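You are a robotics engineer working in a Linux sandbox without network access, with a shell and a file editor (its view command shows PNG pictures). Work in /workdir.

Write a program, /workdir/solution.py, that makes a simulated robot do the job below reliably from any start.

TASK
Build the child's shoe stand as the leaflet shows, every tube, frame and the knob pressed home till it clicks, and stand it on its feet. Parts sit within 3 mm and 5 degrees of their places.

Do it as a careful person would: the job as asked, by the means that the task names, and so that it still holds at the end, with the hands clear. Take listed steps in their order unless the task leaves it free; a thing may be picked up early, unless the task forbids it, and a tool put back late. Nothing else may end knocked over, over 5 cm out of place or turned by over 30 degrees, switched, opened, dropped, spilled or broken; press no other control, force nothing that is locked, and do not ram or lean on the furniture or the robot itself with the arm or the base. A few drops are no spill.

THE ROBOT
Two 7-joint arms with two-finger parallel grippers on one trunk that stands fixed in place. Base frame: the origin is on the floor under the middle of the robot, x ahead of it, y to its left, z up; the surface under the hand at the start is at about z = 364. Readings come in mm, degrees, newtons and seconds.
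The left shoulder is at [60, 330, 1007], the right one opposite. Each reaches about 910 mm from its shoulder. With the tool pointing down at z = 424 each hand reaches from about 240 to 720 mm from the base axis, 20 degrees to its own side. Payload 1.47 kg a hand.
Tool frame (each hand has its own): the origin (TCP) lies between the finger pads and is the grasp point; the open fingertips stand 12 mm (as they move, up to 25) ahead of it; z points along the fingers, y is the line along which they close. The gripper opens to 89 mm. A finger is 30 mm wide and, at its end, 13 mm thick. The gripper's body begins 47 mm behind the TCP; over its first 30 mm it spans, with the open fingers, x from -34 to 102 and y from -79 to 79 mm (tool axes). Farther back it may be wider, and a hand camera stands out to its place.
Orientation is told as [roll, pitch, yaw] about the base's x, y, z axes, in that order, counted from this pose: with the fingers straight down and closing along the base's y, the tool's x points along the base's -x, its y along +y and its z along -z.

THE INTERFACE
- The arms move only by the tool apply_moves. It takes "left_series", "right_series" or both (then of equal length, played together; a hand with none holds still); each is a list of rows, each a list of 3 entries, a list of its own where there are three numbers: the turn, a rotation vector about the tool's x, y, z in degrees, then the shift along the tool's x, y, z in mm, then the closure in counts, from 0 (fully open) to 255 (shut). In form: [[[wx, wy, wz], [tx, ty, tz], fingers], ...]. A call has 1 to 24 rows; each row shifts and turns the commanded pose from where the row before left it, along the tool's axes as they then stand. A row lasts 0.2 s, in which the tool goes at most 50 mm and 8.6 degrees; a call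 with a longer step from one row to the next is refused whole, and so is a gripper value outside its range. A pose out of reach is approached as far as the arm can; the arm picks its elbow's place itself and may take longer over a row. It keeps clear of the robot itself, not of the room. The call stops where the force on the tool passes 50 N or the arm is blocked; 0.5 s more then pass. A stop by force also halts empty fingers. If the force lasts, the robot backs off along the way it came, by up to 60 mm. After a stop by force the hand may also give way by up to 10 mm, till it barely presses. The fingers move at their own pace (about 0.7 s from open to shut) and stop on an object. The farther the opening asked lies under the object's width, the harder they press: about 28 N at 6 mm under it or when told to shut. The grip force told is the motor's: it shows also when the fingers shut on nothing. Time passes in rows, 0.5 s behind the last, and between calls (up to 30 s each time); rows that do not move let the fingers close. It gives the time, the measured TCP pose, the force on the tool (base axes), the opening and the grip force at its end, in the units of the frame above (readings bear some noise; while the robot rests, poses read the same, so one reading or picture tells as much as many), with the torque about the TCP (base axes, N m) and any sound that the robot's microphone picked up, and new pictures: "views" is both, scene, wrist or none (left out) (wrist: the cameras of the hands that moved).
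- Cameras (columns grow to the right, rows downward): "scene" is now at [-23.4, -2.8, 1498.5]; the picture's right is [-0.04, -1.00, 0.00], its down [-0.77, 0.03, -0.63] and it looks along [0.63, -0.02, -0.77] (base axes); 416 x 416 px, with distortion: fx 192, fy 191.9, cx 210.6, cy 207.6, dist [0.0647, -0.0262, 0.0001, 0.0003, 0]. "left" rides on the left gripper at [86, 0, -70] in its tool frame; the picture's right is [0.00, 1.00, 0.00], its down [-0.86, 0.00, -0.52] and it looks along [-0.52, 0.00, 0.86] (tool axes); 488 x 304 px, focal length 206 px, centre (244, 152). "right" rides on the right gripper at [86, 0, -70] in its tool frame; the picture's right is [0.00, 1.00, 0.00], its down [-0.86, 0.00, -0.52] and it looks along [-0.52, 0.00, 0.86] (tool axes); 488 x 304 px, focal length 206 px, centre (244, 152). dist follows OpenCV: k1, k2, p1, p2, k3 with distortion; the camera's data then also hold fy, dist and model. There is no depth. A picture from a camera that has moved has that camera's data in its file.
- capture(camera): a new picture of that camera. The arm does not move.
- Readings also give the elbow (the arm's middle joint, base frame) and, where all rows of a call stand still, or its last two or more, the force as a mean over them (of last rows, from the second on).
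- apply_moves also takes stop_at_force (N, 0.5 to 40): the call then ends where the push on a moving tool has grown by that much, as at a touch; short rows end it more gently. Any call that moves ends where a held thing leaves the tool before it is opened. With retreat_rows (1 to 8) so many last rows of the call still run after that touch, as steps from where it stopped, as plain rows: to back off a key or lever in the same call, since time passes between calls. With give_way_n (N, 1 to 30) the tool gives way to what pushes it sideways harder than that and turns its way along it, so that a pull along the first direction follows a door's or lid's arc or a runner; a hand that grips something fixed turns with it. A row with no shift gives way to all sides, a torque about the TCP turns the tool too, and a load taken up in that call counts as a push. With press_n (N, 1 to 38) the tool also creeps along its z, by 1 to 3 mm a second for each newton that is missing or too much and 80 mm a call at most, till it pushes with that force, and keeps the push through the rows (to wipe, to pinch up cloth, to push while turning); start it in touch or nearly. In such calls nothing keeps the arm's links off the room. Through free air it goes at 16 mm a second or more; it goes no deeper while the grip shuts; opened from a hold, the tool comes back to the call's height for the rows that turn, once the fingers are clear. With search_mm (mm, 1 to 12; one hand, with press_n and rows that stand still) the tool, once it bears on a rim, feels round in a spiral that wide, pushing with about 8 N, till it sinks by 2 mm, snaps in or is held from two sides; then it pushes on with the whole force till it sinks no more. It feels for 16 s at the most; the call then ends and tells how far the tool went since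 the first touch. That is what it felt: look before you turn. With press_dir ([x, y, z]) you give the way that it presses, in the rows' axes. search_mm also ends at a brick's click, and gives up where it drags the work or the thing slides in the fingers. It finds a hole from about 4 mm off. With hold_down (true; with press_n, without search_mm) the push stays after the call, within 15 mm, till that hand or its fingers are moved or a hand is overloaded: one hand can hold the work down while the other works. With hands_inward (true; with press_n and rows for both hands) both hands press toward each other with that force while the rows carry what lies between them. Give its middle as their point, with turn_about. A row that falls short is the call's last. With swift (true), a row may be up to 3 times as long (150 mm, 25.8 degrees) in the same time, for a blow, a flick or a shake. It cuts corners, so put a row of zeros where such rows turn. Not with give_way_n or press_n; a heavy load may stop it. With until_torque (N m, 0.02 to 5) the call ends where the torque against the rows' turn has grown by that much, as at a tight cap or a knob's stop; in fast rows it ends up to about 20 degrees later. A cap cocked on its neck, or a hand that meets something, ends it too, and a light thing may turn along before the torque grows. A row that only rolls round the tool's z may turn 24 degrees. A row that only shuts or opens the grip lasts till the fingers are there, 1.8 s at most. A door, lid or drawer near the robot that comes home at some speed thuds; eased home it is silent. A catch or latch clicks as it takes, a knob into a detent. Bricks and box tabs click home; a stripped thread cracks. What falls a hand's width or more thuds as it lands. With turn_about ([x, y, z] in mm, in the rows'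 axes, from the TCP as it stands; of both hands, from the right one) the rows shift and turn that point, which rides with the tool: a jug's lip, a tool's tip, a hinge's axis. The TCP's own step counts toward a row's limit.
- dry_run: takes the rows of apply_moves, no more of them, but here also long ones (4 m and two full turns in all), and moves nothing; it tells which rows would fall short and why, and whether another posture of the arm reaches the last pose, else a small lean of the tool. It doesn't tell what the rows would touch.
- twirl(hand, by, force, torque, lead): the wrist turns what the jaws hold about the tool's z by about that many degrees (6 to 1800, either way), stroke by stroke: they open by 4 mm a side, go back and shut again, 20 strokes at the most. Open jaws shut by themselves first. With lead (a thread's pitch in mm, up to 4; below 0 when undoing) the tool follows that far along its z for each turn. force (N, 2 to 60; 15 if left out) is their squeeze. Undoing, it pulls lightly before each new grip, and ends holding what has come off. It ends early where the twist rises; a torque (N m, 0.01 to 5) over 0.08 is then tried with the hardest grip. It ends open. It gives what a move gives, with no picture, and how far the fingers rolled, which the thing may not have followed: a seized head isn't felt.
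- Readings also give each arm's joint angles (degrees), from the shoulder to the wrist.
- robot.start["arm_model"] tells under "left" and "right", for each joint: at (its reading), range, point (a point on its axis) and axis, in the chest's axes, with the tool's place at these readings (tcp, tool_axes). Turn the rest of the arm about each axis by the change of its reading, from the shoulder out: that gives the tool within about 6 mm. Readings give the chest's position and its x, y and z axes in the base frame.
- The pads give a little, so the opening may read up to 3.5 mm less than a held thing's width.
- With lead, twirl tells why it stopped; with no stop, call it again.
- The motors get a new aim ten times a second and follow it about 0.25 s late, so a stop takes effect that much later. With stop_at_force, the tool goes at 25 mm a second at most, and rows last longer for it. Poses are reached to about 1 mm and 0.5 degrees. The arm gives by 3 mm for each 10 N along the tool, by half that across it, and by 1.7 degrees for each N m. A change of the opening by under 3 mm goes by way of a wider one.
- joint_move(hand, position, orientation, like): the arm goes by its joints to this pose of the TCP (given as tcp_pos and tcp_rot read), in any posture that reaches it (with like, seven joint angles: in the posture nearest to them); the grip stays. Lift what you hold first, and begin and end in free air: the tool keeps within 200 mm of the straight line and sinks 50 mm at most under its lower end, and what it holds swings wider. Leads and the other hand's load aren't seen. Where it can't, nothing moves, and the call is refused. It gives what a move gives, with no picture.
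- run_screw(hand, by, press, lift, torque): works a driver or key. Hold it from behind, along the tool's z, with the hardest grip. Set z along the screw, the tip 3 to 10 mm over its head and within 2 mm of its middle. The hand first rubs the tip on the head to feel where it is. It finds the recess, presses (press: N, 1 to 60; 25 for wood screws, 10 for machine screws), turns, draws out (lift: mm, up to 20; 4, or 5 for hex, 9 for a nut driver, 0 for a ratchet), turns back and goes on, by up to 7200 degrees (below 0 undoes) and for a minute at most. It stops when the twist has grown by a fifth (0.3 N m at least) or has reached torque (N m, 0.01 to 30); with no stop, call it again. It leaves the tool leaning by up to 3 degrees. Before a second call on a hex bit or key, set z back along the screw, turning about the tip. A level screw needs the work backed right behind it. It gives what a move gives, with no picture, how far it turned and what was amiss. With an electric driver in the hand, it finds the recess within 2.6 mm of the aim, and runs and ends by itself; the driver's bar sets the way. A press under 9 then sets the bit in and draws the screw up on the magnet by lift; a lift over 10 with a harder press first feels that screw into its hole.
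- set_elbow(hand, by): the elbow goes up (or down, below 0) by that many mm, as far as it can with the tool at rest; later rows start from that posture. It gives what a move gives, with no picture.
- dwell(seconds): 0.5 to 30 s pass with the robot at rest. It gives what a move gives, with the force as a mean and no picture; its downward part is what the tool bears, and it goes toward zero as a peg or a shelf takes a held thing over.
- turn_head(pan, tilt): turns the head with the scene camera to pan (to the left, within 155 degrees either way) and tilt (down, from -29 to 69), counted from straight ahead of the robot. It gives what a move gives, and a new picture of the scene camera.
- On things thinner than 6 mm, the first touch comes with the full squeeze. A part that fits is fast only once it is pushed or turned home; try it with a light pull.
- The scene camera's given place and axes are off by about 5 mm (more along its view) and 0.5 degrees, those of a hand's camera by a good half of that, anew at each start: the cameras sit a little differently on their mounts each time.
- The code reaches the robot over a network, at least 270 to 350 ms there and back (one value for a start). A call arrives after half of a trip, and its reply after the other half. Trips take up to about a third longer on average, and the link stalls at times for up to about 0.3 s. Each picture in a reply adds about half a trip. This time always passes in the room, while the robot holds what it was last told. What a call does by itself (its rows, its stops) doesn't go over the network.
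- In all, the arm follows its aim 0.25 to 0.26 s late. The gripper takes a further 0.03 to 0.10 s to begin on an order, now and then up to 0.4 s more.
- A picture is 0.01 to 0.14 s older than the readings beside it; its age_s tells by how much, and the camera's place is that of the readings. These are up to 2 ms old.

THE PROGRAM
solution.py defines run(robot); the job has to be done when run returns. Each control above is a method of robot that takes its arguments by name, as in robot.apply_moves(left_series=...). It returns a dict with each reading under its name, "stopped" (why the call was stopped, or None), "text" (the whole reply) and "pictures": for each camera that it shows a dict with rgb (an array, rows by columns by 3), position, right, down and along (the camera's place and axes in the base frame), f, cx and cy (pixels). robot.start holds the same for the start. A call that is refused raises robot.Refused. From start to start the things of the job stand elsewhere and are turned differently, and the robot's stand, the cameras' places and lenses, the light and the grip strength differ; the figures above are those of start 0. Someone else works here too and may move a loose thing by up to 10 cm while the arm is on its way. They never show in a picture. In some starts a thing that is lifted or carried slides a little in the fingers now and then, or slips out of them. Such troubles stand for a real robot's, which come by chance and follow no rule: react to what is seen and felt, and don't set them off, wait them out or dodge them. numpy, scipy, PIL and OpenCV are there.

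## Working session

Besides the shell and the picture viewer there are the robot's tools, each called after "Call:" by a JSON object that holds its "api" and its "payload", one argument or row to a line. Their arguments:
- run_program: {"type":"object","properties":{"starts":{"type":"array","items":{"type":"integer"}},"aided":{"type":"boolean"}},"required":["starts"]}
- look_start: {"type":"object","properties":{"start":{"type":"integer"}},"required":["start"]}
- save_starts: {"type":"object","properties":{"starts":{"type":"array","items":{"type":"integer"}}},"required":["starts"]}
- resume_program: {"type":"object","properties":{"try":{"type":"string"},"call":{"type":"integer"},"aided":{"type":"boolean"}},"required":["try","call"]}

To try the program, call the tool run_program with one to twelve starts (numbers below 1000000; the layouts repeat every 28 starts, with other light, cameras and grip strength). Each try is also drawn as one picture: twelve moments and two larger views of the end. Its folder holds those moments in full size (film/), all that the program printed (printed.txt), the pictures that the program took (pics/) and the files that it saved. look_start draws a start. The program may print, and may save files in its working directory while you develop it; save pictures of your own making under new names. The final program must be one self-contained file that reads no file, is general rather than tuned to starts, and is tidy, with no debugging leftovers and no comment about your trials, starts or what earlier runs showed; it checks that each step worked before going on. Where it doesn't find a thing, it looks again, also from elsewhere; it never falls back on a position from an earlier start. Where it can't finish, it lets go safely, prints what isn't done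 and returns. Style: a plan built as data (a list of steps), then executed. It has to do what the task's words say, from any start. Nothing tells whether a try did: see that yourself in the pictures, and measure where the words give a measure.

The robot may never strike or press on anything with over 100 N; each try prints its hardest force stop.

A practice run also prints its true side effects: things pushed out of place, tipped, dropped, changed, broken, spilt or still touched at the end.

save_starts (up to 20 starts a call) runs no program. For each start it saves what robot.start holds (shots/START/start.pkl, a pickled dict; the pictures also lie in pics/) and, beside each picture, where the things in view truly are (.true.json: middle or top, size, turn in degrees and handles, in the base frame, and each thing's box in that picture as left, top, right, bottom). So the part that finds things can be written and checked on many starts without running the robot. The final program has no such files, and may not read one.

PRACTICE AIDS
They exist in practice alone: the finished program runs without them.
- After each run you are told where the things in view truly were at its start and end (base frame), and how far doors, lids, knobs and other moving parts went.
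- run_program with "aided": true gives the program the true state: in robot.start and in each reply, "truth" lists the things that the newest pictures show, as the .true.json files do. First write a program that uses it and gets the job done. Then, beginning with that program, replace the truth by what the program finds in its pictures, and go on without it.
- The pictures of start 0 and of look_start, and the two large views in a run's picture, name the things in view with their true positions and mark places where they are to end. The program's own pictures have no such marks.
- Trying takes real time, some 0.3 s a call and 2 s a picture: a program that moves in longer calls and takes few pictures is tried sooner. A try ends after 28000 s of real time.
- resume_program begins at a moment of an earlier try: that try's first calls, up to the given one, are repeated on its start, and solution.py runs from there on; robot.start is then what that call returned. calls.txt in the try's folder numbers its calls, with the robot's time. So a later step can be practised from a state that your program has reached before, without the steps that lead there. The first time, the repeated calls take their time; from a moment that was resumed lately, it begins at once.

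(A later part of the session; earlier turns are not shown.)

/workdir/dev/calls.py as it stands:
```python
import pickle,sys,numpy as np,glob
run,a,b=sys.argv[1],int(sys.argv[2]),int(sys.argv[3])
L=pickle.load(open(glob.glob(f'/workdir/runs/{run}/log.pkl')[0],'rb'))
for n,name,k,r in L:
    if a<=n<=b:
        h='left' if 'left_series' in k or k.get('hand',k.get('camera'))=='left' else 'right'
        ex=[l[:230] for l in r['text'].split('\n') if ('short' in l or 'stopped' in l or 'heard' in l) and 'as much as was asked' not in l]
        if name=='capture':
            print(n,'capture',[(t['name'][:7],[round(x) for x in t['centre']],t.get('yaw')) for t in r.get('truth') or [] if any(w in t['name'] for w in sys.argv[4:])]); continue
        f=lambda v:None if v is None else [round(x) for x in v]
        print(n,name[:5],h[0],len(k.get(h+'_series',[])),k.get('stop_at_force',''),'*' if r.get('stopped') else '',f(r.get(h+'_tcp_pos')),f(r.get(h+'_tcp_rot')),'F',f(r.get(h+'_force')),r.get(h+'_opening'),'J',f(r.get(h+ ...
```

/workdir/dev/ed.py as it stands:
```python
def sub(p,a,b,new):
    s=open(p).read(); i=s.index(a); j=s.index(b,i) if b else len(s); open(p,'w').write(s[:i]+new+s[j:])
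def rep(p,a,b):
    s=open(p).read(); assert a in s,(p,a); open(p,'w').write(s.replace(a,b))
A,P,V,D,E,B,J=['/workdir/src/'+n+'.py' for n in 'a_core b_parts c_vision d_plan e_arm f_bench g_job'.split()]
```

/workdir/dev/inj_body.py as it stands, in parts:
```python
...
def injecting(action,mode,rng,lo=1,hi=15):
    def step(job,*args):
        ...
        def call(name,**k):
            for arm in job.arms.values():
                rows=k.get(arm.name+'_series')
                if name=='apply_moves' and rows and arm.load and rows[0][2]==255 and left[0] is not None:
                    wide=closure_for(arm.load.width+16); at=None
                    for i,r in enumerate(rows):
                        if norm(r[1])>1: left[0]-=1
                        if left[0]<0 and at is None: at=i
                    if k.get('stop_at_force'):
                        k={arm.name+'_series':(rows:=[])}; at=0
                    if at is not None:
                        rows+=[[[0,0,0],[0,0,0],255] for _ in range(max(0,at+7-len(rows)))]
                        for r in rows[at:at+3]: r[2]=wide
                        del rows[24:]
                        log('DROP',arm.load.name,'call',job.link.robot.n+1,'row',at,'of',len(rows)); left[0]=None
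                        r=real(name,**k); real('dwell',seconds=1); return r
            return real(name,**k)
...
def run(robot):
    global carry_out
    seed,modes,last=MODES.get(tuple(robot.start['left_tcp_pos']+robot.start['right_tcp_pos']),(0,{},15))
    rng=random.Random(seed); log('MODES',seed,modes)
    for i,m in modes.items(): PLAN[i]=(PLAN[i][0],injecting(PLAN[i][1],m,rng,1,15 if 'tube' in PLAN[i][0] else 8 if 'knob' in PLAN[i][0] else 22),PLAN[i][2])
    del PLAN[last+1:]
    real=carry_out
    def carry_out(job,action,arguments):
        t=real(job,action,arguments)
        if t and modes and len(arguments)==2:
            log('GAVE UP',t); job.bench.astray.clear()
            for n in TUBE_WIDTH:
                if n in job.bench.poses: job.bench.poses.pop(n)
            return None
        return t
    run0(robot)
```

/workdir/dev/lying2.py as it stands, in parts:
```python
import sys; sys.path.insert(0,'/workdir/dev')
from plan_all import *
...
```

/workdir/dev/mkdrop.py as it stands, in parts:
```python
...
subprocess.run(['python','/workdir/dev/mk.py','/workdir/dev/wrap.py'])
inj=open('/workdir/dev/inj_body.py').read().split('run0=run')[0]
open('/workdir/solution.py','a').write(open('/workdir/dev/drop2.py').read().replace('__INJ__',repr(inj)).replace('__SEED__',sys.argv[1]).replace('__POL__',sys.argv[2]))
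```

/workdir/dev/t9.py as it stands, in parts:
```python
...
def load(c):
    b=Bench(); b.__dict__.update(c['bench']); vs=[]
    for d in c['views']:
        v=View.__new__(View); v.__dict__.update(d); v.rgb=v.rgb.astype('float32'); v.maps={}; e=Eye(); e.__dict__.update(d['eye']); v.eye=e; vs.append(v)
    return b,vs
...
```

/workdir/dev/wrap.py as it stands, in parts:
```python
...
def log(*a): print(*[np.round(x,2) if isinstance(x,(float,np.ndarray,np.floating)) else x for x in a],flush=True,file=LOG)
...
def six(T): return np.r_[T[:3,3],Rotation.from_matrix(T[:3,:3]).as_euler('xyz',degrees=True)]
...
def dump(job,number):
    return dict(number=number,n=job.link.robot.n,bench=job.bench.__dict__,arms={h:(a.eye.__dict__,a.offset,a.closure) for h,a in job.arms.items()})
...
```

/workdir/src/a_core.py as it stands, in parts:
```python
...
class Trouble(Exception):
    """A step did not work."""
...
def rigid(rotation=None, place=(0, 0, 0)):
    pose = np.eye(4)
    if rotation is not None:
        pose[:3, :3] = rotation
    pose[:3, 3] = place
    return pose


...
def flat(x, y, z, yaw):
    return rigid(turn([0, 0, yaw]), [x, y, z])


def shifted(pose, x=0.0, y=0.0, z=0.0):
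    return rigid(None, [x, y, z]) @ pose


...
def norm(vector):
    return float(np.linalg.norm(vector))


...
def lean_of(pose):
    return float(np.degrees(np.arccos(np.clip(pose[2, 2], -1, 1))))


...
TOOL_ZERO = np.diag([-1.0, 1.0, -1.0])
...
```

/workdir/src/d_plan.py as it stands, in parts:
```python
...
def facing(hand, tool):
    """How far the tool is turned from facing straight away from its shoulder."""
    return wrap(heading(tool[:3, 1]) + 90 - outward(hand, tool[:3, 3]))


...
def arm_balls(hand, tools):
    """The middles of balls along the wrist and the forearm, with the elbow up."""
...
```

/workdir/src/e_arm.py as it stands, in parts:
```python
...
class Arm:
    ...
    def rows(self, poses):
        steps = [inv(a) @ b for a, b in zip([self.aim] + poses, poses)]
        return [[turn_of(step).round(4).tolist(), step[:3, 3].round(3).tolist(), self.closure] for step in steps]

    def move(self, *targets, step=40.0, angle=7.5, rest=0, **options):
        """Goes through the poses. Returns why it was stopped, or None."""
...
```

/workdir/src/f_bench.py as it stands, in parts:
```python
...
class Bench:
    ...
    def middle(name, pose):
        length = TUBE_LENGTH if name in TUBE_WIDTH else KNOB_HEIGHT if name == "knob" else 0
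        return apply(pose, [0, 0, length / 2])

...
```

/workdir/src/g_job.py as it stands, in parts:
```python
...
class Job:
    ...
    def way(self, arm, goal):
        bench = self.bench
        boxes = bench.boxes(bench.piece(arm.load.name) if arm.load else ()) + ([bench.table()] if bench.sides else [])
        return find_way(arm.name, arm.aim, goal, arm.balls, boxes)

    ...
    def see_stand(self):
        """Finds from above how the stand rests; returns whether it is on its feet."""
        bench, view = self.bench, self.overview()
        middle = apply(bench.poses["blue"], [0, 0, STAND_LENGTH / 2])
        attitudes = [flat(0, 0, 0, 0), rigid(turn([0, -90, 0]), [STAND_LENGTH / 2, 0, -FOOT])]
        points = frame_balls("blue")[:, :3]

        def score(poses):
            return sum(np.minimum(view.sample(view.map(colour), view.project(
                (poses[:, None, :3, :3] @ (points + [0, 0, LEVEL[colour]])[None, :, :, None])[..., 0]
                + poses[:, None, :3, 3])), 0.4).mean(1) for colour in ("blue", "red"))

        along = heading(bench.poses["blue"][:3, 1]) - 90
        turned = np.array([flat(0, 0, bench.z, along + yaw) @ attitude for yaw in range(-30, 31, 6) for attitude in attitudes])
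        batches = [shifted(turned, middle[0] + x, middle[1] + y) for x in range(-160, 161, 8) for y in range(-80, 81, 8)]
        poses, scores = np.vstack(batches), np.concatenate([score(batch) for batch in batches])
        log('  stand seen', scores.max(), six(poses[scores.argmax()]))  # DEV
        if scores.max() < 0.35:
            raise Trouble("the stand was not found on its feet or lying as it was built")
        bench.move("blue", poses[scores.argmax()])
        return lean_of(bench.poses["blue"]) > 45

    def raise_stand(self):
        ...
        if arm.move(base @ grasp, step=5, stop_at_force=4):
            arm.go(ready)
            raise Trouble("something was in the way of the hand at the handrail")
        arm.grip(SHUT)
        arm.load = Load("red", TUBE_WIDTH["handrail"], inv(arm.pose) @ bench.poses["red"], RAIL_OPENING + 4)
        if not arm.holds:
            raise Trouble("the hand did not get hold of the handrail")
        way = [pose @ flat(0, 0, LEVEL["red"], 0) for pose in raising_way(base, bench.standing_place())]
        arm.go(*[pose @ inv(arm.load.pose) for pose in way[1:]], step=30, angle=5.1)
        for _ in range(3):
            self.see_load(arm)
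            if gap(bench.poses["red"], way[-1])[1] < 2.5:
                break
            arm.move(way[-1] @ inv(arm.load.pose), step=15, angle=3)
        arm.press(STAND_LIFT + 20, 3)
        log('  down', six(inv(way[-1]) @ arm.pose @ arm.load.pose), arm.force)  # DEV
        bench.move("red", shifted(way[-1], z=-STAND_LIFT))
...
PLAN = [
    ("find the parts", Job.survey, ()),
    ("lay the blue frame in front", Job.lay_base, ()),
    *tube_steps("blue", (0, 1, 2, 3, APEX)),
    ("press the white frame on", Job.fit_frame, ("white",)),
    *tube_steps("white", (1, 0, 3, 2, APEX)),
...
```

Call:
{"api": "run_program", "payload": {
  "starts": [408,409,410,411,412,413,414,415,416,417,418,419],
  "aided": true
}}

```text
start 408: the program ran to its end; ended at 785 s after 373 calls; force stops 0; side effects: none; picture: runs/031_start408/film.png
truly, at the start (base frame, mm): blue side frame middle [632.0, -2.0, 750.0], turned -95.0 degrees; shelf tube middle [655.0, 182.0, 815.0], turned -85.0 degrees; shelf tube middle [651.0, 228.0, 815.0], turned -85.0 degrees; shelf tube middle [648.0, 275.0, 815.0], turned -85.0 degrees; shelf tube middle [644.0, 322.0, 815.0], turned -85.0 degrees; handrail tube middle [640.0, 369.0, 815.0], turned -85.0 degrees; white middle frame middle [824.0, 362.0, 755.0], turned -109.0 degrees; shelf tube middle [652.0, -191.0, 815.0], turned -77.0 degrees; shelf tube middle [663.0, -237.0, 815.0], turned -77.0 degrees; shelf tube middle [674.0, -283.0, 815.0], turned -77.0 degrees; shelf tube middle [684.0, -329.0, 815.0], turned -77.0 degrees; handrail tube middle [695.0, -374.0, 815.0], turned -77.0 degrees; red side frame middle [861.0, -245.0, 755.0], turned 90.0 degrees; hanging knob middle [634.0, -279.0, 782.0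], turned 23.0 degrees
truly, at the end (base frame, mm): blue side frame middle [590.0, -19.0, 865.0], turned 103.0 degrees; shelf tube middle [661.0, -62.0, 785.0], turned -85.0 degrees; shelf tube middle [655.0, 34.0, 785.0], turned -86.0 degrees; shelf tube middle [661.0, -62.0, 900.0], turned 92.0 degrees; shelf tube middle [655.0, 34.0, 900.0], turned -86.0 degrees; handrail tube middle [658.0, -14.0, 975.0], turned -86.0 degrees; white middle frame middle [731.0, -10.0, 865.0], turned 111.0 degrees; shelf tube middle [800.0, 43.0, 900.0], turned -86.0 degrees; shelf tube middle [806.0, -53.0, 900.0], turned -86.0 degrees; handrail tube middle [803.0, -5.0, 975.0], turned -86.0 degrees; red side frame middle [876.0, -1.0, 865.0], turned -96.0 degrees; hanging knob middle [894.0, 1.0, 975.0], turned 94.0 degrees; parts board middle [617.0, 273.0, 753.0], turned -85.0 degrees; parts board middle [644.0, -290.0, 753.0], turned -77.0 degrees
The shoe stand is built and stands on its feet.

start 409: the program ran to its end; ended at 690 s after 369 calls; force stops 0; side effects: none; picture: runs/031_start409/film.png
truly, at the start (base frame, mm): blue side frame middle [722.0, 105.0, 750.0], turned -94.0 degrees; shelf tube middle [699.0, 298.0, 815.0], turned -97.0 degrees; shelf tube middle [705.0, 344.0, 815.0], turned -97.0 degrees; shelf tube middle [710.0, 391.0, 815.0], turned -97.0 degrees; shelf tube middle [716.0, 438.0, 815.0], turned -97.0 degrees; handrail tube middle [722.0, 484.0, 815.0], turned -97.0 degrees; white middle frame middle [887.0, 334.0, 755.0], turned -94.0 degrees; shelf tube middle [710.0, -81.0, 815.0], turned -90.0 degrees; shelf tube middle [710.0, -128.0, 815.0], turned -90.0 degrees; shelf tube middle [710.0, -175.0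, 815.0], turned -90.0 degrees; shelf tube middle [710.0, -222.0, 815.0], turned -90.0 degrees; handrail tube middle [710.0, -269.0, 815.0], turned -90.0 degrees; red side frame middle [852.0, -145.0, 755.0], turned -94.0 degrees; hanging knob middle [664.0, -81.0, 782.0], turned 155.0 degrees; parts board middle [681.0, 395.0, 753.0], turned -97.0 degrees
truly, at the end (base frame, mm): blue side frame middle [752.0, 143.0, 865.0], turned -77.0 degrees; shelf tube middle [819.0, 95.0, 785.0], turned -90.0 degrees; shelf tube middle [820.0, 191.0, 785.0], turned -90.0 degrees; shelf tube middle [819.0, 94.0, 900.0], turned -90.0 degrees; shelf tube middle [820.0, 190.0, 900.0], turned -90.0 degrees; handrail tube middle [820.0, 142.0, 975.0], turned -91.0 degrees; white middle frame middle [893.0, 141.0, 865.0], turned -65.0 degrees; shelf tube middle [965.0, 93.0, 785.0], turned -94.0 degrees; shelf tube middle [966.0, 188.0, 900.0], turned -91.0 degrees; shelf tube middle [965.0, 92.0, 900.0], turned -91.0 degrees; handrail tube middle [966.0, 140.0, 975.0], turned -91.0 degrees; red side frame middle [1038.0, 140.0, 865.0], turned 37.0 degrees; parts board middle [681.0, 395.0, 753.0], turned -97.0 degrees
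Stopped: the stand was not found on its feet or lying as it was built. Not done: stand it on its feet.

start 410: the program ran to its end; ended at 686 s after 360 calls; force stops 0; side effects: none; picture: runs/031_start410/film.png
truly, at the start (base frame, mm): blue side frame middle [660.0, 5.0, 750.0], turned -90.0 degrees; shelf tube middle [673.0, 205.0, 815.0], turned -82.0 degrees; shelf tube middle [667.0, 251.0, 815.0], turned -82.0 degrees; shelf tube middle [661.0, 298.0, 815.0], turned -82.0 degrees; shelf tube middle [654.0, 345.0, 815.0], turned -82.0 degrees; handrail tube middle [648.0, 391.0, 815.0], turned -82.0 degrees; white middle frame middle [808.0, 245.0, 755.0], turned -90.0 degrees; shelf tube middle [660.0, -181.0, 815.0], turned -90.0 degrees; shelf tube middle [660.0, -228.0, 815.0], turned -90.0 degrees; shelf tube middle [660.0, -275.0, 815.0], turned -90.0 degrees; shelf tube middle [660.0, -322.0, 815.0], turned -90.0 degrees; handrail tube middle [660.0, -369.0, 815.0], turned -90.0 degrees; red side frame middle [864.0, -335.0, 755.0], turned 164.0 degrees; hanging knob middle [592.0, -305.0, 782.0], turned 73.0 degrees; parts board middle [630.0, -275.0, 753.0], turned -90.0 degrees
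truly, at the end (base frame, mm): blue side frame middle [630.0, 18.0, 865.0], turned -76.0 degrees; shelf tube middle [701.0, -26.0, 785.0], turned -86.0 degrees; shelf tube middle [696.0, 70.0, 785.0], turned -86.0 degrees; shelf tube middle [701.0, -26.0, 900.0], turned 92.0 degrees; shelf tube middle [696.0, 70.0, 900.0], turned -86.0 degrees; handrail tube middle [698.0, 22.0, 975.0], turned -87.0 degrees; white middle frame middle [771.0, 26.0, 865.0], turned 77.0 degrees; shelf tube middle [842.0, 78.0, 785.0], turned -90.0 degrees; shelf tube middle [847.0, -17.0, 785.0], turned -87.0 degrees; shelf tube middle [842.0, 78.0, 900.0], turned -87.0 degrees; shelf tube middle [847.0, -17.0, 900.0], turned -87.0 degrees; handrail tube middle [844.0, 31.0, 975.0], turned -87.0 degrees; red side frame middle [917.0, 35.0, 865.0], turned -45.0 degrees; hanging knob middle [935.0, 36.0, 975.0], turned 93.0 degrees; parts board middle [629.0, 294.0, 753.0], turned -82.0 degrees; parts board middle [630.0, -275.0, 753.0], turned -90.0 degrees
The shoe stand is built and stands on its feet.

start 411: the program ran to its end; ended at 720 s after 376 calls; force stops 1, the hardest at 52 N; side effects: kidrack middle on the floor; kidrack end on the floor; kidrack tube6 on the floor; kidrack tube8 on the floor; kidrack knob on the floor; picture: runs/031_start411/film.png
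truly, at the start (base frame, mm): blue side frame middle [641.0, 8.0, 750.0], turned -91.0 degrees; shelf tube middle [647.0, 186.0, 815.0], turned -85.0 degrees; shelf tube middle [642.0, 233.0, 815.0], turned -85.0 degrees; shelf tube middle [638.0, 279.0, 815.0], turned -85.0 degrees; shelf tube middle [633.0, 326.0, 815.0], turned -85.0 degrees; handrail tube middle [629.0, 373.0, 815.0], turned -85.0 degrees; white middle frame middle [792.0, 246.0, 755.0], turned -91.0 degrees; shelf tube middle [660.0, -181.0, 815.0], turned -90.0 degrees; shelf tube middle [660.0, -228.0, 815.0], turned -90.0 degrees; shelf tube middle [660.0, -275.0, 815.0], turned -90.0 degrees; shelf tube middle [660.0, -322.0, 815.0], turned -90.0 degrees; handrail tube middle [660.0, -369.0, 815.0], turned -90.0 degrees; red side frame middle [811.0, -331.0, 755.0], turned -79.0 degrees; hanging knob middle [586.0, -290.0, 782.0], turned -65.0 degrees
truly, at the end (base frame, mm): blue side frame middle [183.0, 248.0, 127.0], turned -139.0 degrees; shelf tube middle [104.0, 283.0, 156.0], turned -138.0 degrees; handrail tube middle [57.0, 224.0, 110.0], turned -162.0 degrees; white middle frame middle [93.0, 350.0, 90.0], turned -139.0 degrees; red side frame middle [793.0, 948.0, 15.0], turned 110.0 degrees; parts board middle [608.0, 277.0, 753.0], turned -85.0 degrees; parts board middle [630.0, -275.0, 753.0], turned -90.0 degrees
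Stopped: the stand was not found on its feet or lying as it was built. Not done: stand it on its feet.

start 412: the program ran to its end; ended at 705 s after 359 calls; force stops 0; side effects: none; picture: runs/031_start412/film.png
truly, at the start (base frame, mm): blue side frame middle [655.0, 101.0, 750.0], turned -89.0 degrees; shelf tube middle [648.0, 276.0, 815.0], turned -90.0 degrees; shelf tube middle [648.0, 323.0, 815.0], turned -90.0 degrees; shelf tube middle [649.0, 370.0, 815.0], turned -90.0 degrees; shelf tube middle [649.0, 417.0, 815.0], turned -90.0 degrees; handrail tube middle [649.0, 464.0, 815.0], turned -90.0 degrees; white middle frame middle [784.0, 482.0, 755.0], turned -92.0 degrees; shelf tube middle [671.0, -77.0, 815.0], turned -91.0 degrees; shelf tube middle [671.0, -124.0, 815.0], turned -91.0 degrees; shelf tube middle [670.0, -171.0, 815.0], turned -91.0 degrees; shelf tube middle [670.0, -218.0, 815.0], turned -91.0 degrees; handrail tube middle [670.0, -265.0, 815.0], turned -91.0 degrees; red side frame middle [808.0, -135.0, 755.0], turned -89.0 degrees; hanging knob middle [603.0, -143.0, 782.0], turned -24.0 degrees; parts board middle [640.0, -171.0, 753.0], turned -91.0 degrees
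truly, at the end (base frame, mm): blue side frame middle [685.0, 63.0, 865.0], turned -81.0 degrees; shelf tube middle [751.0, 113.0, 785.0], turned -88.0 degrees; shelf tube middle [754.0, 17.0, 900.0], turned -87.0 degrees; shelf tube middle [751.0, 113.0, 900.0], turned -88.0 degrees; handrail tube middle [753.0, 65.0, 975.0], turned -88.0 degrees; white middle frame middle [826.0, 67.0, 865.0], turned 82.0 degrees; shelf tube middle [897.0, 117.0, 785.0], turned -88.0 degrees; shelf tube middle [900.0, 21.0, 785.0], turned -88.0 degrees; shelf tube middle [897.0, 117.0, 900.0], turned -88.0 degrees; shelf tube middle [900.0, 22.0, 900.0], turned -88.0 degrees; handrail tube middle [899.0, 70.0, 975.0], turned -88.0 degrees; red side frame middle [972.0, 72.0, 865.0], turned -69.0 degrees; hanging knob middle [990.0, 72.0, 975.0], turned 92.0 degrees; parts board middle [618.0, 370.0, 753.0], turned -90.0 degrees
The shoe stand is built and stands on its feet.

start 413: the program ran to its end; ended at 739 s after 383 calls; force stops 1, the hardest at 53 N; side effects: none; picture: runs/031_start413/film.png
truly, at the start (base frame, mm): blue side frame middle [673.0, 4.0, 750.0], turned -87.0 degrees; shelf tube middle [634.0, 197.0, 815.0], turned -99.0 degrees; shelf tube middle [641.0, 243.0, 815.0], turned -99.0 degrees; shelf tube middle [649.0, 289.0, 815.0], turned -99.0 degrees; shelf tube middle [656.0, 336.0, 815.0], turned -99.0 degrees; handrail tube middle [664.0, 382.0, 815.0], turned -99.0 degrees; white middle frame middle [806.0, 253.0, 755.0], turned -87.0 degrees; shelf tube middle [654.0, -182.0, 815.0], turned -87.0 degrees; shelf tube middle [657.0, -229.0, 815.0], turned -87.0 degrees; shelf tube middle [659.0, -276.0, 815.0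], turned -87.0 degrees; shelf tube middle [662.0, -323.0, 815.0], turned -87.0 degrees; handrail tube middle [664.0, -370.0, 815.0], turned -87.0 degrees; red side frame middle [836.0, -226.0, 755.0], turned -87.0 degrees; hanging knob middle [625.0, -329.0, 782.0], turned -91.0 degrees; parts board middle [629.0, -277.0, 753.0], turned -87.0 degrees
truly, at the end (base frame, mm): blue side frame middle [596.0, -112.0, 773.0], turned -116.0 degrees; shelf tube middle [655.0, -53.0, 852.0], turned -113.0 degrees; shelf tube middle [573.0, -12.0, 825.0], turned -107.0 degrees; shelf tube middle [604.0, -156.0, 852.0], turned -116.0 degrees; shelf tube middle [522.0, -115.0, 825.0], turned -109.0 degrees; handrail tube middle [530.0, -203.0, 838.0], turned -57.0 degrees; white middle frame middle [560.0, -95.0, 909.0], turned -116.0 degrees; shelf tube middle [536.0, 6.0, 965.0], turned 63.0 degrees; shelf tube middle [619.0, -35.0, 992.0], turned -63.0 degrees; shelf tube middle [485.0, -97.0, 965.0], turned -53.0 degrees; shelf tube middle [567.0, -138.0, 992.0], turned -61.0 degrees; handrail tube middle [493.0, -184.0, 979.0], turned 9.0 degrees; red side frame middle [523.0, -76.0, 1049.0], turned -116.0 degrees; hanging knob middle [469.0, -173.0, 1067.0], turned 5.0 degrees; parts board middle [620.0, 294.0, 753.0], turned -99.0 degrees; parts board middle [629.0, -278.0, 753.0], turned -87.0 degrees
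Stopped: the stand was not found on its feet or lying as it was built. Not done: stand it on its feet.

start 414: the program ran to its end; ended at 761 s after 359 calls; force stops 0; side effects: none; picture: runs/031_start414/film.png
truly, at the start (base frame, mm): blue side frame middle [676.0, -3.0, 750.0], turned -80.0 degrees; shelf tube middle [638.0, 185.0, 815.0], turned -99.0 degrees; shelf tube middle [645.0, 231.0, 815.0], turned -99.0 degrees; shelf tube middle [653.0, 278.0, 815.0], turned -99.0 degrees; shelf tube middle [660.0, 324.0, 815.0], turned -99.0 degrees; handrail tube middle [667.0, 371.0, 815.0], turned -99.0 degrees; white middle frame middle [823.0, 301.0, 755.0], turned 88.0 degrees; shelf tube middle [669.0, -190.0, 815.0], turned -82.0 degrees; shelf tube middle [675.0, -237.0, 815.0], turned -82.0 degrees; shelf tube middle [681.0, -283.0, 815.0], turned -82.0 degrees; shelf tube middle [688.0, -330.0, 815.0], turned -82.0 degrees; handrail tube middle [694.0, -376.0, 815.0], turned -82.0 degrees; red side frame middle [870.0, -341.0, 755.0], turned 82.0 degrees; hanging knob middle [611.0, -329.0, 782.0], turned -12.0 degrees
truly, at the end (base frame, mm): blue side frame middle [578.0, -20.0, 865.0], turned -146.0 degrees; shelf tube middle [647.0, -66.0, 785.0], turned -88.0 degrees; shelf tube middle [645.0, 30.0, 785.0], turned -88.0 degrees; shelf tube middle [647.0, -66.0, 900.0], turned 90.0 degrees; shelf tube middle [645.0, 30.0, 900.0], turned -88.0 degrees; handrail tube middle [646.0, -18.0, 975.0], turned -89.0 degrees; white middle frame middle [719.0, -16.0, 865.0], turned 104.0 degrees; shelf tube middle [791.0, 34.0, 785.0], turned -96.0 degrees; shelf tube middle [793.0, -62.0, 785.0], turned -89.0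 degrees; shelf tube middle [791.0, 34.0, 900.0], turned -89.0 degrees; shelf tube middle [793.0, -62.0, 900.0], turned -89.0 degrees; handrail tube middle [792.0, -14.0, 975.0], turned -89.0 degrees; red side frame middle [865.0, -12.0, 865.0], turned -98.0 degrees; hanging knob middle [883.0, -12.0, 975.0], turned 91.0 degrees; parts board middle [623.0, 282.0, 753.0], turned -99.0 degrees; parts board middle [652.0, -287.0, 753.0], turned -82.0 degrees
The shoe stand is built and stands on its feet.

start 415: the program ran to its end; ended at 885 s after 435 calls; force stops 1, the hardest at 55 N; side effects: none; picture: runs/031_start415/film.png
truly, at the start (base frame, mm): blue side frame middle [660.0, -95.0, 750.0], turned -90.0 degrees; shelf tube middle [628.0, 83.0, 815.0], turned -106.0 degrees; shelf tube middle [641.0, 129.0, 815.0], turned -106.0 degrees; shelf tube middle [653.0, 174.0, 815.0], turned -106.0 degrees; shelf tube middle [666.0, 219.0, 815.0], turned -106.0 degrees; handrail tube middle [679.0, 264.0, 815.0], turned -106.0 degrees; white middle frame middle [840.0, 244.0, 755.0], turned 83.0 degrees; shelf tube middle [678.0, -274.0, 815.0], turned -92.0 degrees; shelf tube middle [676.0, -321.0, 815.0], turned -92.0 degrees; shelf tube middle [674.0, -368.0, 815.0], turned -92.0 degrees; shelf tube middle [673.0, -415.0, 815.0], turned -92.0 degrees; handrail tube middle [671.0, -462.0, 815.0], turned -92.0 degrees; red side frame middle [808.0, -335.0, 755.0], turned -90.0 degrees; hanging knob middle [604.0, -339.0, 782.0], turned -90.0 degrees
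truly, at the end (base frame, mm): blue side frame middle [711.0, -71.0, 865.0], turned -84.0 degrees; shelf tube middle [777.0, -121.0, 785.0], turned 87.0 degrees; shelf tube middle [781.0, -25.0, 785.0], turned -91.0 degrees; shelf tube middle [777.0, -121.0, 900.0], turned 87.0 degrees; shelf tube middle [781.0, -25.0, 900.0], turned 84.0 degrees; handrail tube middle [779.0, -73.0, 975.0], turned -92.0 degrees; white middle frame middle [852.0, -76.0, 865.0], turned -85.0 degrees; shelf tube middle [927.0, -31.0, 785.0], turned -92.0 degrees; shelf tube middle [927.0, -31.0, 900.0], turned -92.0 degrees; shelf tube middle [923.0, -127.0, 900.0], turned -92.0 degrees; handrail tube middle [925.0, -79.0, 975.0], turned -92.0 degrees; red side frame middle [998.0, -82.0, 865.0], turned 80.0 degrees; hanging knob middle [1016.0, -83.0, 975.0], turned -92.0 degrees; parts board middle [644.0, -367.0, 753.0], turned -92.0 degrees
Stopped: the stand was not found on its feet or lying as it was built. Not done: stand it on its feet.

start 416: the program ran to its end; ended at 733 s after 361 calls; force stops 0; side effects: none; picture: runs/031_start416/film.png
truly, at the start (base frame, mm): blue side frame middle [663.0, 40.0, 750.0], turned -85.0 degrees; shelf tube middle [646.0, 242.0, 815.0], turned -86.0 degrees; shelf tube middle [643.0, 288.0, 815.0], turned -86.0 degrees; shelf tube middle [639.0, 335.0, 815.0], turned -86.0 degrees; shelf tube middle [636.0, 382.0, 815.0], turned -86.0 degrees; handrail tube middle [633.0, 429.0, 815.0], turned -86.0 degrees; white middle frame middle [830.0, 357.0, 755.0], turned 107.0 degrees; shelf tube middle [671.0, -135.0, 815.0], turned -91.0 degrees; shelf tube middle [671.0, -182.0, 815.0], turned -91.0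 degrees; shelf tube middle [670.0, -229.0, 815.0], turned -91.0 degrees; shelf tube middle [670.0, -276.0, 815.0], turned -91.0 degrees; handrail tube middle [669.0, -323.0, 815.0], turned -91.0 degrees; red side frame middle [833.0, -185.0, 755.0], turned -85.0 degrees; hanging knob middle [601.0, -126.0, 782.0], turned 94.0 degrees; parts board middle [640.0, -229.0, 753.0], turned -91.0 degrees; parts board middle [609.0, 333.0, 753.0], turned -86.0 degrees
truly, at the end (base frame, mm): blue side frame middle [571.0, 48.0, 865.0], turned 81.0 degrees; shelf tube middle [636.0, -4.0, 785.0], turned -93.0 degrees; shelf tube middle [642.0, 91.0, 785.0], turned -93.0 degrees; shelf tube middle [636.0, -4.0, 900.0], turned -19.0 degrees; shelf tube middle [642.0, 92.0, 900.0], turned -93.0 degrees; white middle frame middle [712.0, 39.0, 865.0], turned 81.0 degrees; shelf tube middle [788.0, 82.0, 785.0], turned -94.0 degrees; shelf tube middle [782.0, -14.0, 785.0], turned -94.0 degrees; shelf tube middle [788.0, 82.0, 900.0], turned -94.0 degrees; shelf tube middle [782.0, -13.0, 900.0], turned -94.0 degrees; handrail tube middle [785.0, 35.0, 975.0], turned -94.0 degrees; red side frame middle [858.0, 30.0, 865.0], turned -88.0 degrees; hanging knob middle [876.0, 28.0, 975.0], turned 86.0 degrees; parts board middle [609.0, 333.0, 753.0], turned -86.0 degrees
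The shoe stand is built and stands on its feet.

start 417: the program ran to its end; ended at 653 s after 332 calls; force stops 0; side effects: none; picture: runs/031_start417/film.png
truly, at the start (base frame, mm): blue side frame middle [656.0, 9.0, 750.0], turned -83.0 degrees; shelf tube middle [650.0, 196.0, 815.0], turned -89.0 degrees; shelf tube middle [649.0, 243.0, 815.0], turned -89.0 degrees; shelf tube middle [648.0, 290.0, 815.0], turned -89.0 degrees; shelf tube middle [647.0, 337.0, 815.0], turned -89.0 degrees; handrail tube middle [646.0, 384.0, 815.0], turned -89.0 degrees; white middle frame middle [793.0, 285.0, 755.0], turned 91.0 degrees; shelf tube middle [656.0, -182.0, 815.0], turned -86.0 degrees; shelf tube middle [659.0, -229.0, 815.0], turned -86.0 degrees; shelf tube middle [663.0, -276.0, 815.0], turned -86.0 degrees; shelf tube middle [666.0, -323.0, 815.0], turned -86.0 degrees; handrail tube middle [669.0, -369.0, 815.0], turned -86.0 degrees; red side frame middle [834.0, -340.0, 755.0], turned 83.0 degrees; hanging knob middle [595.0, -210.0, 782.0], turned -86.0 degrees
truly, at the end (base frame, mm): blue side frame middle [593.0, -66.0, 865.0], turned 81.0 degrees; shelf tube middle [667.0, -104.0, 785.0], turned -80.0 degrees; shelf tube middle [653.0, -9.0, 785.0], turned -81.0 degrees; shelf tube middle [667.0, -104.0, 900.0], turned 97.0 degrees; shelf tube middle [653.0, -9.0, 900.0], turned -81.0 degrees; handrail tube middle [660.0, -56.0, 975.0], turned -82.0 degrees; white middle frame middle [733.0, -45.0, 865.0], turned -26.0 degrees; shelf tube middle [798.0, 13.0, 785.0], turned -83.0 degrees; shelf tube middle [812.0, -82.0, 785.0], turned -82.0 degrees; shelf tube middle [798.0, 13.0, 900.0], turned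 -82.0 degrees; shelf tube middle [812.0, -82.0, 900.0], turned -82.0 degrees; handrail tube middle [805.0, -35.0, 975.0], turned -82.0 degrees; red side frame middle [877.0, -24.0, 865.0], turned -27.0 degrees; hanging knob middle [895.0, -21.0, 975.0], turned -82.0 degrees; parts board middle [617.0, 289.0, 753.0], turned -89.0 degrees; parts board middle [632.0, -278.0, 753.0], turned -86.0 degrees
The shoe stand is built and stands on its feet.

start 418: the program ran to its end; ended at 762 s after 381 calls; force stops 1, the hardest at 52 N; side effects: none; picture: runs/031_start418/film.png
truly, at the start (base frame, mm): blue side frame middle [694.0, -77.0, 750.0], turned -92.0 degrees; shelf tube middle [662.0, 102.0, 815.0], turned -93.0 degrees; shelf tube middle [665.0, 148.0, 815.0], turned -93.0 degrees; shelf tube middle [667.0, 195.0, 815.0], turned -93.0 degrees; shelf tube middle [670.0, 242.0, 815.0], turned -93.0 degrees; handrail tube middle [672.0, 289.0, 815.0], turned -93.0 degrees; white middle frame middle [850.0, 158.0, 755.0], turned -92.0 degrees; shelf tube middle [656.0, -273.0, 815.0], turned -84.0 degrees; shelf tube middle [660.0, -319.0, 815.0], turned -84.0 degrees; shelf tube middle [665.0, -366.0, 815.0], turned -84.0 degrees; shelf tube middle [670.0, -413.0, 815.0], turned -84.0 degrees; handrail tube middle [675.0, -460.0, 815.0], turned -84.0 degrees; red side frame middle [835.0, -321.0, 755.0], turned -92.0 degrees; hanging knob middle [593.0, -375.0, 782.0], turned 142.0 degrees
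truly, at the end (base frame, mm): blue side frame middle [702.0, -32.0, 865.0], turned 142.0 degrees; shelf tube middle [768.0, -83.0, 785.0], turned 86.0 degrees; shelf tube middle [772.0, 13.0, 785.0], turned -92.0 degrees; shelf tube middle [768.0, -83.0, 900.0], turned 87.0 degrees; shelf tube middle [772.0, 13.0, 900.0], turned 87.0 degrees; handrail tube middle [770.0, -35.0, 975.0], turned -93.0 degrees; white middle frame middle [843.0, -38.0, 865.0], turned -112.0 degrees; shelf tube middle [914.0, -90.0, 785.0], turned -93.0 degrees; shelf tube middle [919.0, 6.0, 900.0], turned -93.0 degrees; shelf tube middle [914.0, -90.0, 900.0], turned -93.0 degrees; handrail tube middle [916.0, -42.0, 975.0], turned -93.0 degrees; red side frame middle [989.0, -45.0, 865.0], turned 100.0 degrees; hanging knob middle [1007.0, -46.0, 975.0], turned 87.0 degrees; parts board middle [636.0, -369.0, 753.0], turned -84.0 degrees
The shoe stand is built and stands on its feet.

start 419: the program ran to its end; ended at 1091 s after 569 calls; force stops 1, the hardest at 52 N; side effects: none; picture: runs/031_start419/film.png
truly, at the start (base frame, mm): blue side frame middle [705.0, -78.0, 750.0], turned -88.0 degrees; shelf tube middle [660.0, 97.0, 815.0], turned -88.0 degrees; shelf tube middle [658.0, 144.0, 815.0], turned -88.0 degrees; shelf tube middle [656.0, 191.0, 815.0], turned -88.0 degrees; shelf tube middle [655.0, 238.0, 815.0], turned -88.0 degrees; handrail tube middle [653.0, 285.0, 815.0], turned -88.0 degrees; white middle frame middle [846.0, 167.0, 755.0], turned -88.0 degrees; shelf tube middle [663.0, -275.0, 815.0], turned -88.0 degrees; shelf tube middle [664.0, -322.0, 815.0], turned -88.0 degrees; handrail tube middle [668.0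, -462.0, 815.0], turned -88.0 degrees; red side frame middle [859.0, -313.0, 755.0], turned -88.0 degrees; hanging knob middle [620.0, -452.0, 782.0], turned -12.0 degrees; parts board middle [626.0, 190.0, 753.0], turned -88.0 degrees
truly, at the end (base frame, mm): blue side frame middle [779.0, -115.0, 865.0], turned -64.0 degrees; white middle frame middle [918.0, -90.0, 865.0], turned 72.0 degrees; red side frame middle [1062.0, -64.0, 865.0], turned 15.0 degrees; parts board middle [635.0, -369.0, 753.0], turned -89.0 degrees
Stopped: the red frame was not found. Not done: stand it on its feet.
```

```bash
cd /workdir; for s in 408 409 410 411 412 413 414 415 416 417 418 419; do echo "--- $s"; awk '/^== 15/{on=1;next} on' runs/031_start$s/log.txt | grep -v "   see \|unwind\|find .* None\|slanted\|^end\|recover\|in hand\|find red" | sed 's/  */ /g; s/stopped in //; s/; the commanded.*//; s/(the readings.*//' | cut -c1-100; done
```

```text
--- 408
 stand seen 0.46 [689.8 0.65 740. 0. 0. 179.97]
 raise left [110. 0. 190.] 170.0 120.0
DROP red call 366 row 0 of 7
 down [ 2.58 4.31 2.67 0.33 0.67 -2.11] [-0.5 1.8 5.1]
 stand seen 0.63 [ 578.82 -21.12 865. -174. -90. 0. ]
--- 409
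 stand seen 0.52 [686.22 97.2 740. 0. 0. 179.55]
 raise left [110. 0. 190.] 170.0 120.0
DROP red call 348 row 5 of 18
 # 348 ['heard: pop']
 # 348 STOP row 18 (left hand): the arm was blocked (hand on something outside)
 # 349 ['heard: snap']
TROUBLE 349 the red frame slipped from the fingers
 stand seen 0.27 [722.68 140.73 865. 150.22 -90. 0. ]
TROUBLE 357 the stand was not found on its feet or lying as it was built
 stand seen 0.3 [852.88 154.24 740. 0. 0. 168.22]
TROUBLE 361 the stand was not found on its feet or lying as it was built
 stand seen 0.31 [852.88 162.24 740. 0. 0. 162.22]
TROUBLE 365 the stand was not found on its feet or lying as it was built
 stand seen 0.31 [852.88 154.24 740. 0. 0. 168.22]
TROUBLE 369 the stand was not found on its feet or lying as it was built
--- 410
 stand seen 0.39 [688.37 -3.63 740. 0. 0. 179.89]
 raise right [110. 0. 190.] 180.0 120.0
DROP red call 351 row 10 of 18
 # 351 ['heard: thud']
TROUBLE 352 the red frame slipped from the fingers
 stand seen 0.63 [ 618.5 12.69 865. -174.25 -90. 0. ]
--- 411
 stand seen 0.39 [ 691.73 -4.23 740. 0. 0. -179.53]
 raise right [110. 0. 190.] 190.0 120.0
DROP red call 354 row 7 of 19
 # 354 ['heard: pop']
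 # 354 STOP row 19 (right hand): the force on the tool passed its limit at 52 N 
TROUBLE 355 the red frame slipped from the fingers
 # 359 ['heard: thud, thud, thud']
 # 360 ['heard: thud, thud, thud']
 stand seen 0.03 [652.13 64.79 865. 162.43 -90. 0. ]
TROUBLE 364 the stand was not found on its feet or lying as it was built
 stand seen 0.05 [ 692.83 -123.92 865. -161.57 -90. 0. ]
TROUBLE 368 the stand was not found on its feet or lying as it was built
 stand seen 0.05 [ 692.83 -123.92 865. -161.57 -90. 0. ]
TROUBLE 372 the stand was not found on its feet or lying as it was built
 stand seen 0.05 [ 692.83 -123.92 865. -161.57 -90. 0. ]
TROUBLE 376 the stand was not found on its feet or lying as it was built
--- 412
 stand seen 0.5 [649.5 103.85 740. 0. 0. 172.79]
 raise left [110. 0. 190.] 180.0 120.0
DROP red call 349 row 4 of 18
 # 349 ['heard: pop']
 # 349 STOP row 18 (left hand): the arm was blocked (hand on something outside)
 # 350 ['heard: snap']
TROUBLE 350 the red frame slipped from the fingers
 stand seen 0.36 [659.07 59.06 865. 172.98 -90. 0. ]
--- 413
 stand seen 0.43 [685.15 -2.06 740. 0. 0. 179.26]
 raise right [110. 0. 190.] 190.0 120.0
DROP red call 361 row 3 of 18
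 # 361 ['heard: pop']
 # 361 STOP row 18 (right hand): the force on the tool passed its limit at 53 N 
TROUBLE 362 the red frame slipped from the fingers
 stand seen 0.11 [547.42 -81.5 740. 0. 0. 150.64]
TROUBLE 371 the stand was not found on its feet or lying as it was built
 stand seen 0.12 [563.42 -57.5 740. 0. 0. 156.64]
TROUBLE 375 the stand was not found on its feet or lying as it was built
 stand seen 0.09 [ 586.37 -77.95 865. -149.36 -90. 0. ]
TROUBLE 379 the stand was not found on its feet or lying as it was built
 stand seen 0.1 [ 586.37 -77.95 865. -149.36 -90. 0. ]
TROUBLE 383 the stand was not found on its feet or lying as it was built
--- 414
 stand seen 0.43 [702.62 -16.45 740. 0. 0. 177.13]
 raise right [110. 0. 190.] 190.0 120.0
DROP red call 352 row 0 of 7
 down [-5.7 7.37 1.12 -0.36 -0.23 0.22] [ 0.3 -1.2 -0.1]
 stand seen 0.71 [ 569. -16.34 865. -180. -90. 0. ]
--- 415
 stand seen 0.43 [668.27 -71.24 740. 0. 0. 178.35]
 raise right [110. 0. 190.] 180.0 120.0
DROP red call 414 row 7 of 18
 # 414 ['heard: pop']
 # 414 STOP row 18 (right hand): the force on the tool passed its limit at 55 N 
 # 415 ['heard: snap']
TROUBLE 415 the red frame slipped from the fingers
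 stand seen 0.33 [826.54 -86.95 740. 0. 0. 148.75]
TROUBLE 423 the stand was not found on its feet or lying as it was built
 stand seen 0.33 [826.54 -86.95 740. 0. 0. 148.75]
TROUBLE 427 the stand was not found on its feet or lying as it was built
 stand seen 0.33 [826.54 -86.95 740. 0. 0. 148.75]
TROUBLE 431 the stand was not found on its feet or lying as it was built
 stand seen 0.33 [826.54 -94.95 740. 0. 0. 148.75]
TROUBLE 435 the stand was not found on its feet or lying as it was built
--- 416
 stand seen 0.44 [678.36 37.03 740. 0. 0. 175.08]
 raise left [110. 0. 190.] 180.0 120.0
DROP red call 352 row 17 of 24
TROUBLE 353 the red frame slipped from the fingers
 stand seen 0.7 [567.69 50.39 865. 175.06 -90. 0. ]
--- 417
 stand seen 0.42 [ 687.64 -3.4 740. 0. 0. -178.48]
 raise right [110. 0. 190.] 190.0 120.0
DROP red call 322 row 13 of 20
TROUBLE 323 the red frame slipped from the fingers
 stand seen 0.71 [ 585.99 -64.97 865. -171.91 -90. 0. ]
--- 418
 stand seen 0.42 [675.68 -57.56 740. 0. 0. 179.51]
 raise right [110. 0. 190.] 180.0 120.0
DROP red call 372 row 4 of 18
 # 372 ['heard: pop']
 # 372 STOP row 18 (right hand): the force on the tool passed its limit at 52 N 
 # 373 ['heard: snap']
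TROUBLE 373 the red frame slipped from the fingers
 stand seen 0.61 [684.75 -33.9 865. 179.97 -90. 0. ]
--- 419
 stand seen 0.4 [672.27 -58.32 740. 0. 0. 179.47]
 raise right [110. 0. 190.] 180.0 120.0
DROP red call 422 row 5 of 19
 # 422 ['heard: pop']
 # 422 STOP row 19 (right hand): the force on the tool passed its limit at 52 N 
 # 423 ['heard: snap']
TROUBLE 423 the red frame slipped from the fingers
 stand seen 0.37 [832.01 -82.49 740. 0. 0. 149.38]
TROUBLE 568 the red frame was not found
```

```bash
cd /workdir && cat > /tmp/e3.py <<'EOF'
import sys; sys.path.insert(0,'/workdir/dev')
from ed import *
rep(J,'''for pose in way[1:]], step=30, angle=5.1)''','''for pose in way[1:]], step=30, angle=5.1, stop_at_force=15)''')
sub(J,'''        turned = np.array([flat(0, 0, bench.z, along''','''        bench.move("blue", poses[scores''','''        turned = np.array([flat(0, 0, bench.z, along + yaw) @ attitude for yaw in range(-42, 43, 6) for attitude in attitudes])
        batches = [shifted(turned, x, middle[1] + y) for x in np.arange(bench.near + 40, bench.far + 20, 8)
                   for y in range(-128, 129, 8)]
        poses, scores = np.vstack(batches), np.concatenate([score(batch) for batch in batches])
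        log('  stand seen', scores.max(), six(poses[scores.argmax()]))  # DEV
        if scores.max() < 0.35:
            raise Trouble("the stand was not found on its feet or lying as it was built")
''')
rep('/workdir/dev/inj_body.py','''                    if k.get('stop_at_force'):
''','''                    if k.get('stop_at_force')==15:
                        if at is None: return real(name,**k)
                        log('DROP stand row',at,'of',len(rows)); left[0]=None; S=arm.name+'_series'
                        if at: real(name,**{**k,S:rows[:at]})
                        r=real(name,**{S:[[(np.array(rows[at][0])/5).tolist(),(np.array(rows[at][1])/5).tolist(),wide]]*3+[[[0,0,0],[0,0,0],wide]]*3+[[[0,0,0],[0,0,0],255]]*4})
                        r['stopped']='injected'; return r
                    if k.get('stop_at_force'):
''')
rep('/workdir/dev/inj_body.py',"8 if 'knob' in PLAN[i][0] else 22)","8 if 'knob' in PLAN[i][0] else 16 if 'feet' in PLAN[i][0] else 22)")
EOF
python /tmp/e3.py; grep "^== 15" runs/031_start4{08,09,10,11,12,13,14,15,16,17,18,19}/log.txt | cut -c1-70; grep -h "STOP.*forearm" runs/0*/log.txt -l | tr '\n' ' '
```

```text
runs/031_start408/log.txt:== 15 stand it on its feet call 350 t 729.9 
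runs/031_start409/log.txt:== 15 stand it on its feet call 333 t 614.3 
runs/031_start410/log.txt:== 15 stand it on its feet call 337 t 635.8 
runs/031_start411/log.txt:== 15 stand it on its feet call 340 t 641.2 
runs/031_start412/log.txt:== 15 stand it on its feet call 335 t 649.5 
runs/031_start413/log.txt:== 15 stand it on its feet call 347 t 658.3 
runs/031_start414/log.txt:== 15 stand it on its feet call 336 t 706.4 
runs/031_start415/log.txt:== 15 stand it on its feet call 400 t 806.4 
runs/031_start416/log.txt:== 15 stand it on its feet call 338 t 679.1 
runs/031_start417/log.txt:== 15 stand it on its feet call 308 t 598.5 
runs/031_start418/log.txt:== 15 stand it on its feet call 358 t 710.0 
runs/031_start419/log.txt:== 15 stand it on its feet call 408 t 788.4 
runs/011_start216/log.txt runs/020_start50021/log.txt runs/020_start50022/log.txt runs/020_start50025/log.txt runs/020_start50029/log.txt runs/027_start6/log.txt runs/031_start414/log.txt 
```

```bash
cd /workdir && for r in 027_start6 031_start414; do grep -B4 -A3 "STOP.*forearm" runs/$r/log.txt | sed 's/  */ /g' | cut -c1-170; n=$(grep "STOP.*forearm" runs/$r/log.txt | head -1 | awk '{print $2}'); python dev/calls.py $r $((n-3)) $((n+1)) | cut -c1-200; done
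```

```text
 unwind left [-26.2, 14.2, 26.6, 144.1, -28.8, -28.5, 6.9] True
 slanted 169 0.88 [ 768.23 -8.16 777.06 -124.41 68.26 168.06]
 find shelf [721.63 66.83 742.5 ] [ 768.23 -8.16 777.06 -124.41 68.26 168.06] 169 0.88
 pickup left (14, 0, 0, 45) 29.0 at [792 -72 762] off [-4 -1 2] lean 78/79 at [791 -70 764] off [-1 -1 0] lean 78/79
 # 104 STOP stopped in row 13 (left hand): the arm was blocked (forearm on something outside); the commanded pose is now the measured one
TROUBLE 105 something was in the way of the left hand
 slanted 264 0.94 [767.59 -6.81 779.79 111.93 54.89 38.95]
 find shelf [791.42 -69.99 763.59] [767.59 -6.81 779.79 111.93 54.89 38.95] 264 0.94
101 apply l 9   [769, -15, 857] [0, 45, 110] F [-1, 0, 0] 29.3 J [-13, 76, 64, 64, -33, 36, -45]
102 capture []
103 apply l 1   [769, -12, 857] [0, 45, 110] F [0, 0, 0] 29.3 J [-14, 76, 64, 65, -33, 36, -46]
104 apply l 13 4 * [779, -11, 818] [-3, 46, 109] F [0, 0, -1] 29.3 J [-12, 80, 62, 62, -33, 32, -49] stopped in row 13 (left hand): the arm was blocked (forearm on something outside); the commanded po
105 apply l 2   [778, -10, 864] [-2, 46, 109] F [0, -1, 0] 29.3 J [-13, 75, 62, 64, -32, 35, -47]
 see blue 415 0.86 [-0.13 1.32 -0.03]
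 took blue 11.7 [-0.45 -0.37 0.4 0.2 0.2 -0.12]
 in hand [-0.1 0.45 0.7 0. -0.19 0.12] 481 0.88 11.7
 in hand [-0.05 -0.06 0.09 0.08 0.11 -0.08] 483 0.88 11.7
 # 51 STOP stopped in row 6 (left hand): the arm was blocked (forearm on something outside); the commanded pose is now the measured one
 see blue 350 0.85 [-10.78 4.65 -0.29]
== 2 press a lower shelf tube into the blue frame call 54 t 140.5 162
 see left 151 1.0 [-0.21 0.45 -0.06]
48 apply l 16   [661, 3, 794] [0, 40, 90] F [1, 0, -1] 11.7 J [-28, 83, 74, 84, -49, 45, -52]
49 capture []
50 apply l 1   [665, 2, 791] [-1, 40, 90] F [0, 0, 0] 11.7 J [-28, 83, 74, 83, -49, 45, -53]
51 apply l 6 3 * [672, -1, 793] [-3, 41, 88] F [0, 0, 0] 11.7 J [-27, 83, 74, 83, -49, 43, -54] stopped in row 6 (left hand): the arm was blocked (forearm on something outside); the commanded pose is 
52 apply l 1   [672, -1, 794] [-3, 41, 88] F [0, 0, 1] 32.2 J [-27, 83, 74, 83, -49, 43, -54]
```

```bash
cd /workdir && cat > dev/elb.py <<'EOF'
from t9 import *
import os
def pose_of(r,h):
    return rigid(Rotation.from_euler("xyz",r[h+'_tcp_rot'],degrees=True).as_matrix()@TOOL_ZERO,r[h+'_tcp_pos'])
out=[]
for d in sorted(glob.glob('/workdir/runs/03[01]*'))+['/workdir/runs/027_start6']:
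    L=pickle.load(open(d+'/log.pkl','rb'))
    for n,name,k,r in L:
        if name!='apply_moves': continue
        h='left' if 'left_series' in k else 'right'
        T=pose_of(r,h); e=np.array(r[h+'_elbow']); m=arm_balls(h,T[None]); me=m[0]+(m[4]-m[0])/0.6
        out.append((d[14:],n,h[0],e[2],me[2],norm(e-me),facing(h,T),180-lean_of(T),T[2,3],'blocked' in str(r['stopped'])))
pickle.dump(out,open('/tmp/elb.pkl','wb'))
a=np.array([o[3:9] for o in out]); print(len(a),np.percentile(a[:,0],[0,1,5,25,50]),np.percentile(a[:,0]-a[:,1],[0,1,5,25,50,75]))
seen=set()
for o in sorted(out,key=lambda o:o[3]):
    if (o[0],o[1]//15) not in seen and o[8]<950 and len(seen)<22: seen.add((o[0],o[1]//15)); print(o[:3],np.round(o[3:9]),o[9])
EOF
cd dev && python elb.py
```

```text
5619 [ 913.2   1035.414 1101.1   1168.9   1230.1  ] [-334.92045894 -106.53790235  -43.90168154    3.73987315   23.28930175   35.78090132]
('031_start412', 347, 'l') [ 946. 1163.  310.   17.  120.  932.] False
('031_start409', 346, 'l') [ 948. 1155.  290.   14.  120.  931.] False
('031_start413', 359, 'r') [ 973. 1138.  232.  -21.  120.  930.] False
('031_start413', 360, 'r') [ 975. 1138.  234.  -21.  120.  930.] False
('030_start3002', 279, 'r') [ 978. 1136.  223.  -23.  120.  930.] False
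('030_start3008', 287, 'l') [ 978. 1134.  219.   25.  120.  928.] False
('031_start417', 320, 'r') [ 978. 1141.  231.  -20.  120.  930.] False
('030_start3000', 321, 'r') [ 979. 1143.  243.  -27.  120.  928.] False
('030_start3007', 295, 'r') [ 980. 1137.  226.  -23.  120.  929.] False
('030_start3003', 320, 'r') [ 980. 1138.  224.  -22.  120.  931.] False
('031_start411', 353, 'r') [ 980. 1138.  226.  -21.  120.  930.] False
('031_start414', 348, 'r') [ 981. 1133.  213.  -24.  120.  930.] False
('030_start3006', 320, 'l') [ 982. 1142.  231.   22.  120.  933.] False
('031_start408', 362, 'l') [ 984. 1136.  216.   23.  120.  931.] False
('031_start412', 305, 'r') [1005. 1058.  122.   74.   55.  768.] False
('031_start414', 51, 'l') [1025. 1124.  194.  -61.   41.  793.] True
('031_start409', 281, 'r') [1028. 1038.   41.  -73.   39.  797.] False
('030_start17', 108, 'r') [1029. 1061.   97.  -15.   60.  864.] False
('031_start416', 314, 'r') [1032. 1063.   93.   83.   45.  770.] False
('027_start6', 104, 'l') [1034. 1078.  111.  -44.   46.  818.] True
('031_start413', 313, 'r') [1041. 1064.   86.   85.   45.  769.] False
('030_start3003', 258, 'r') [1044. 1053.   60.   82.   40.  770.] False
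```

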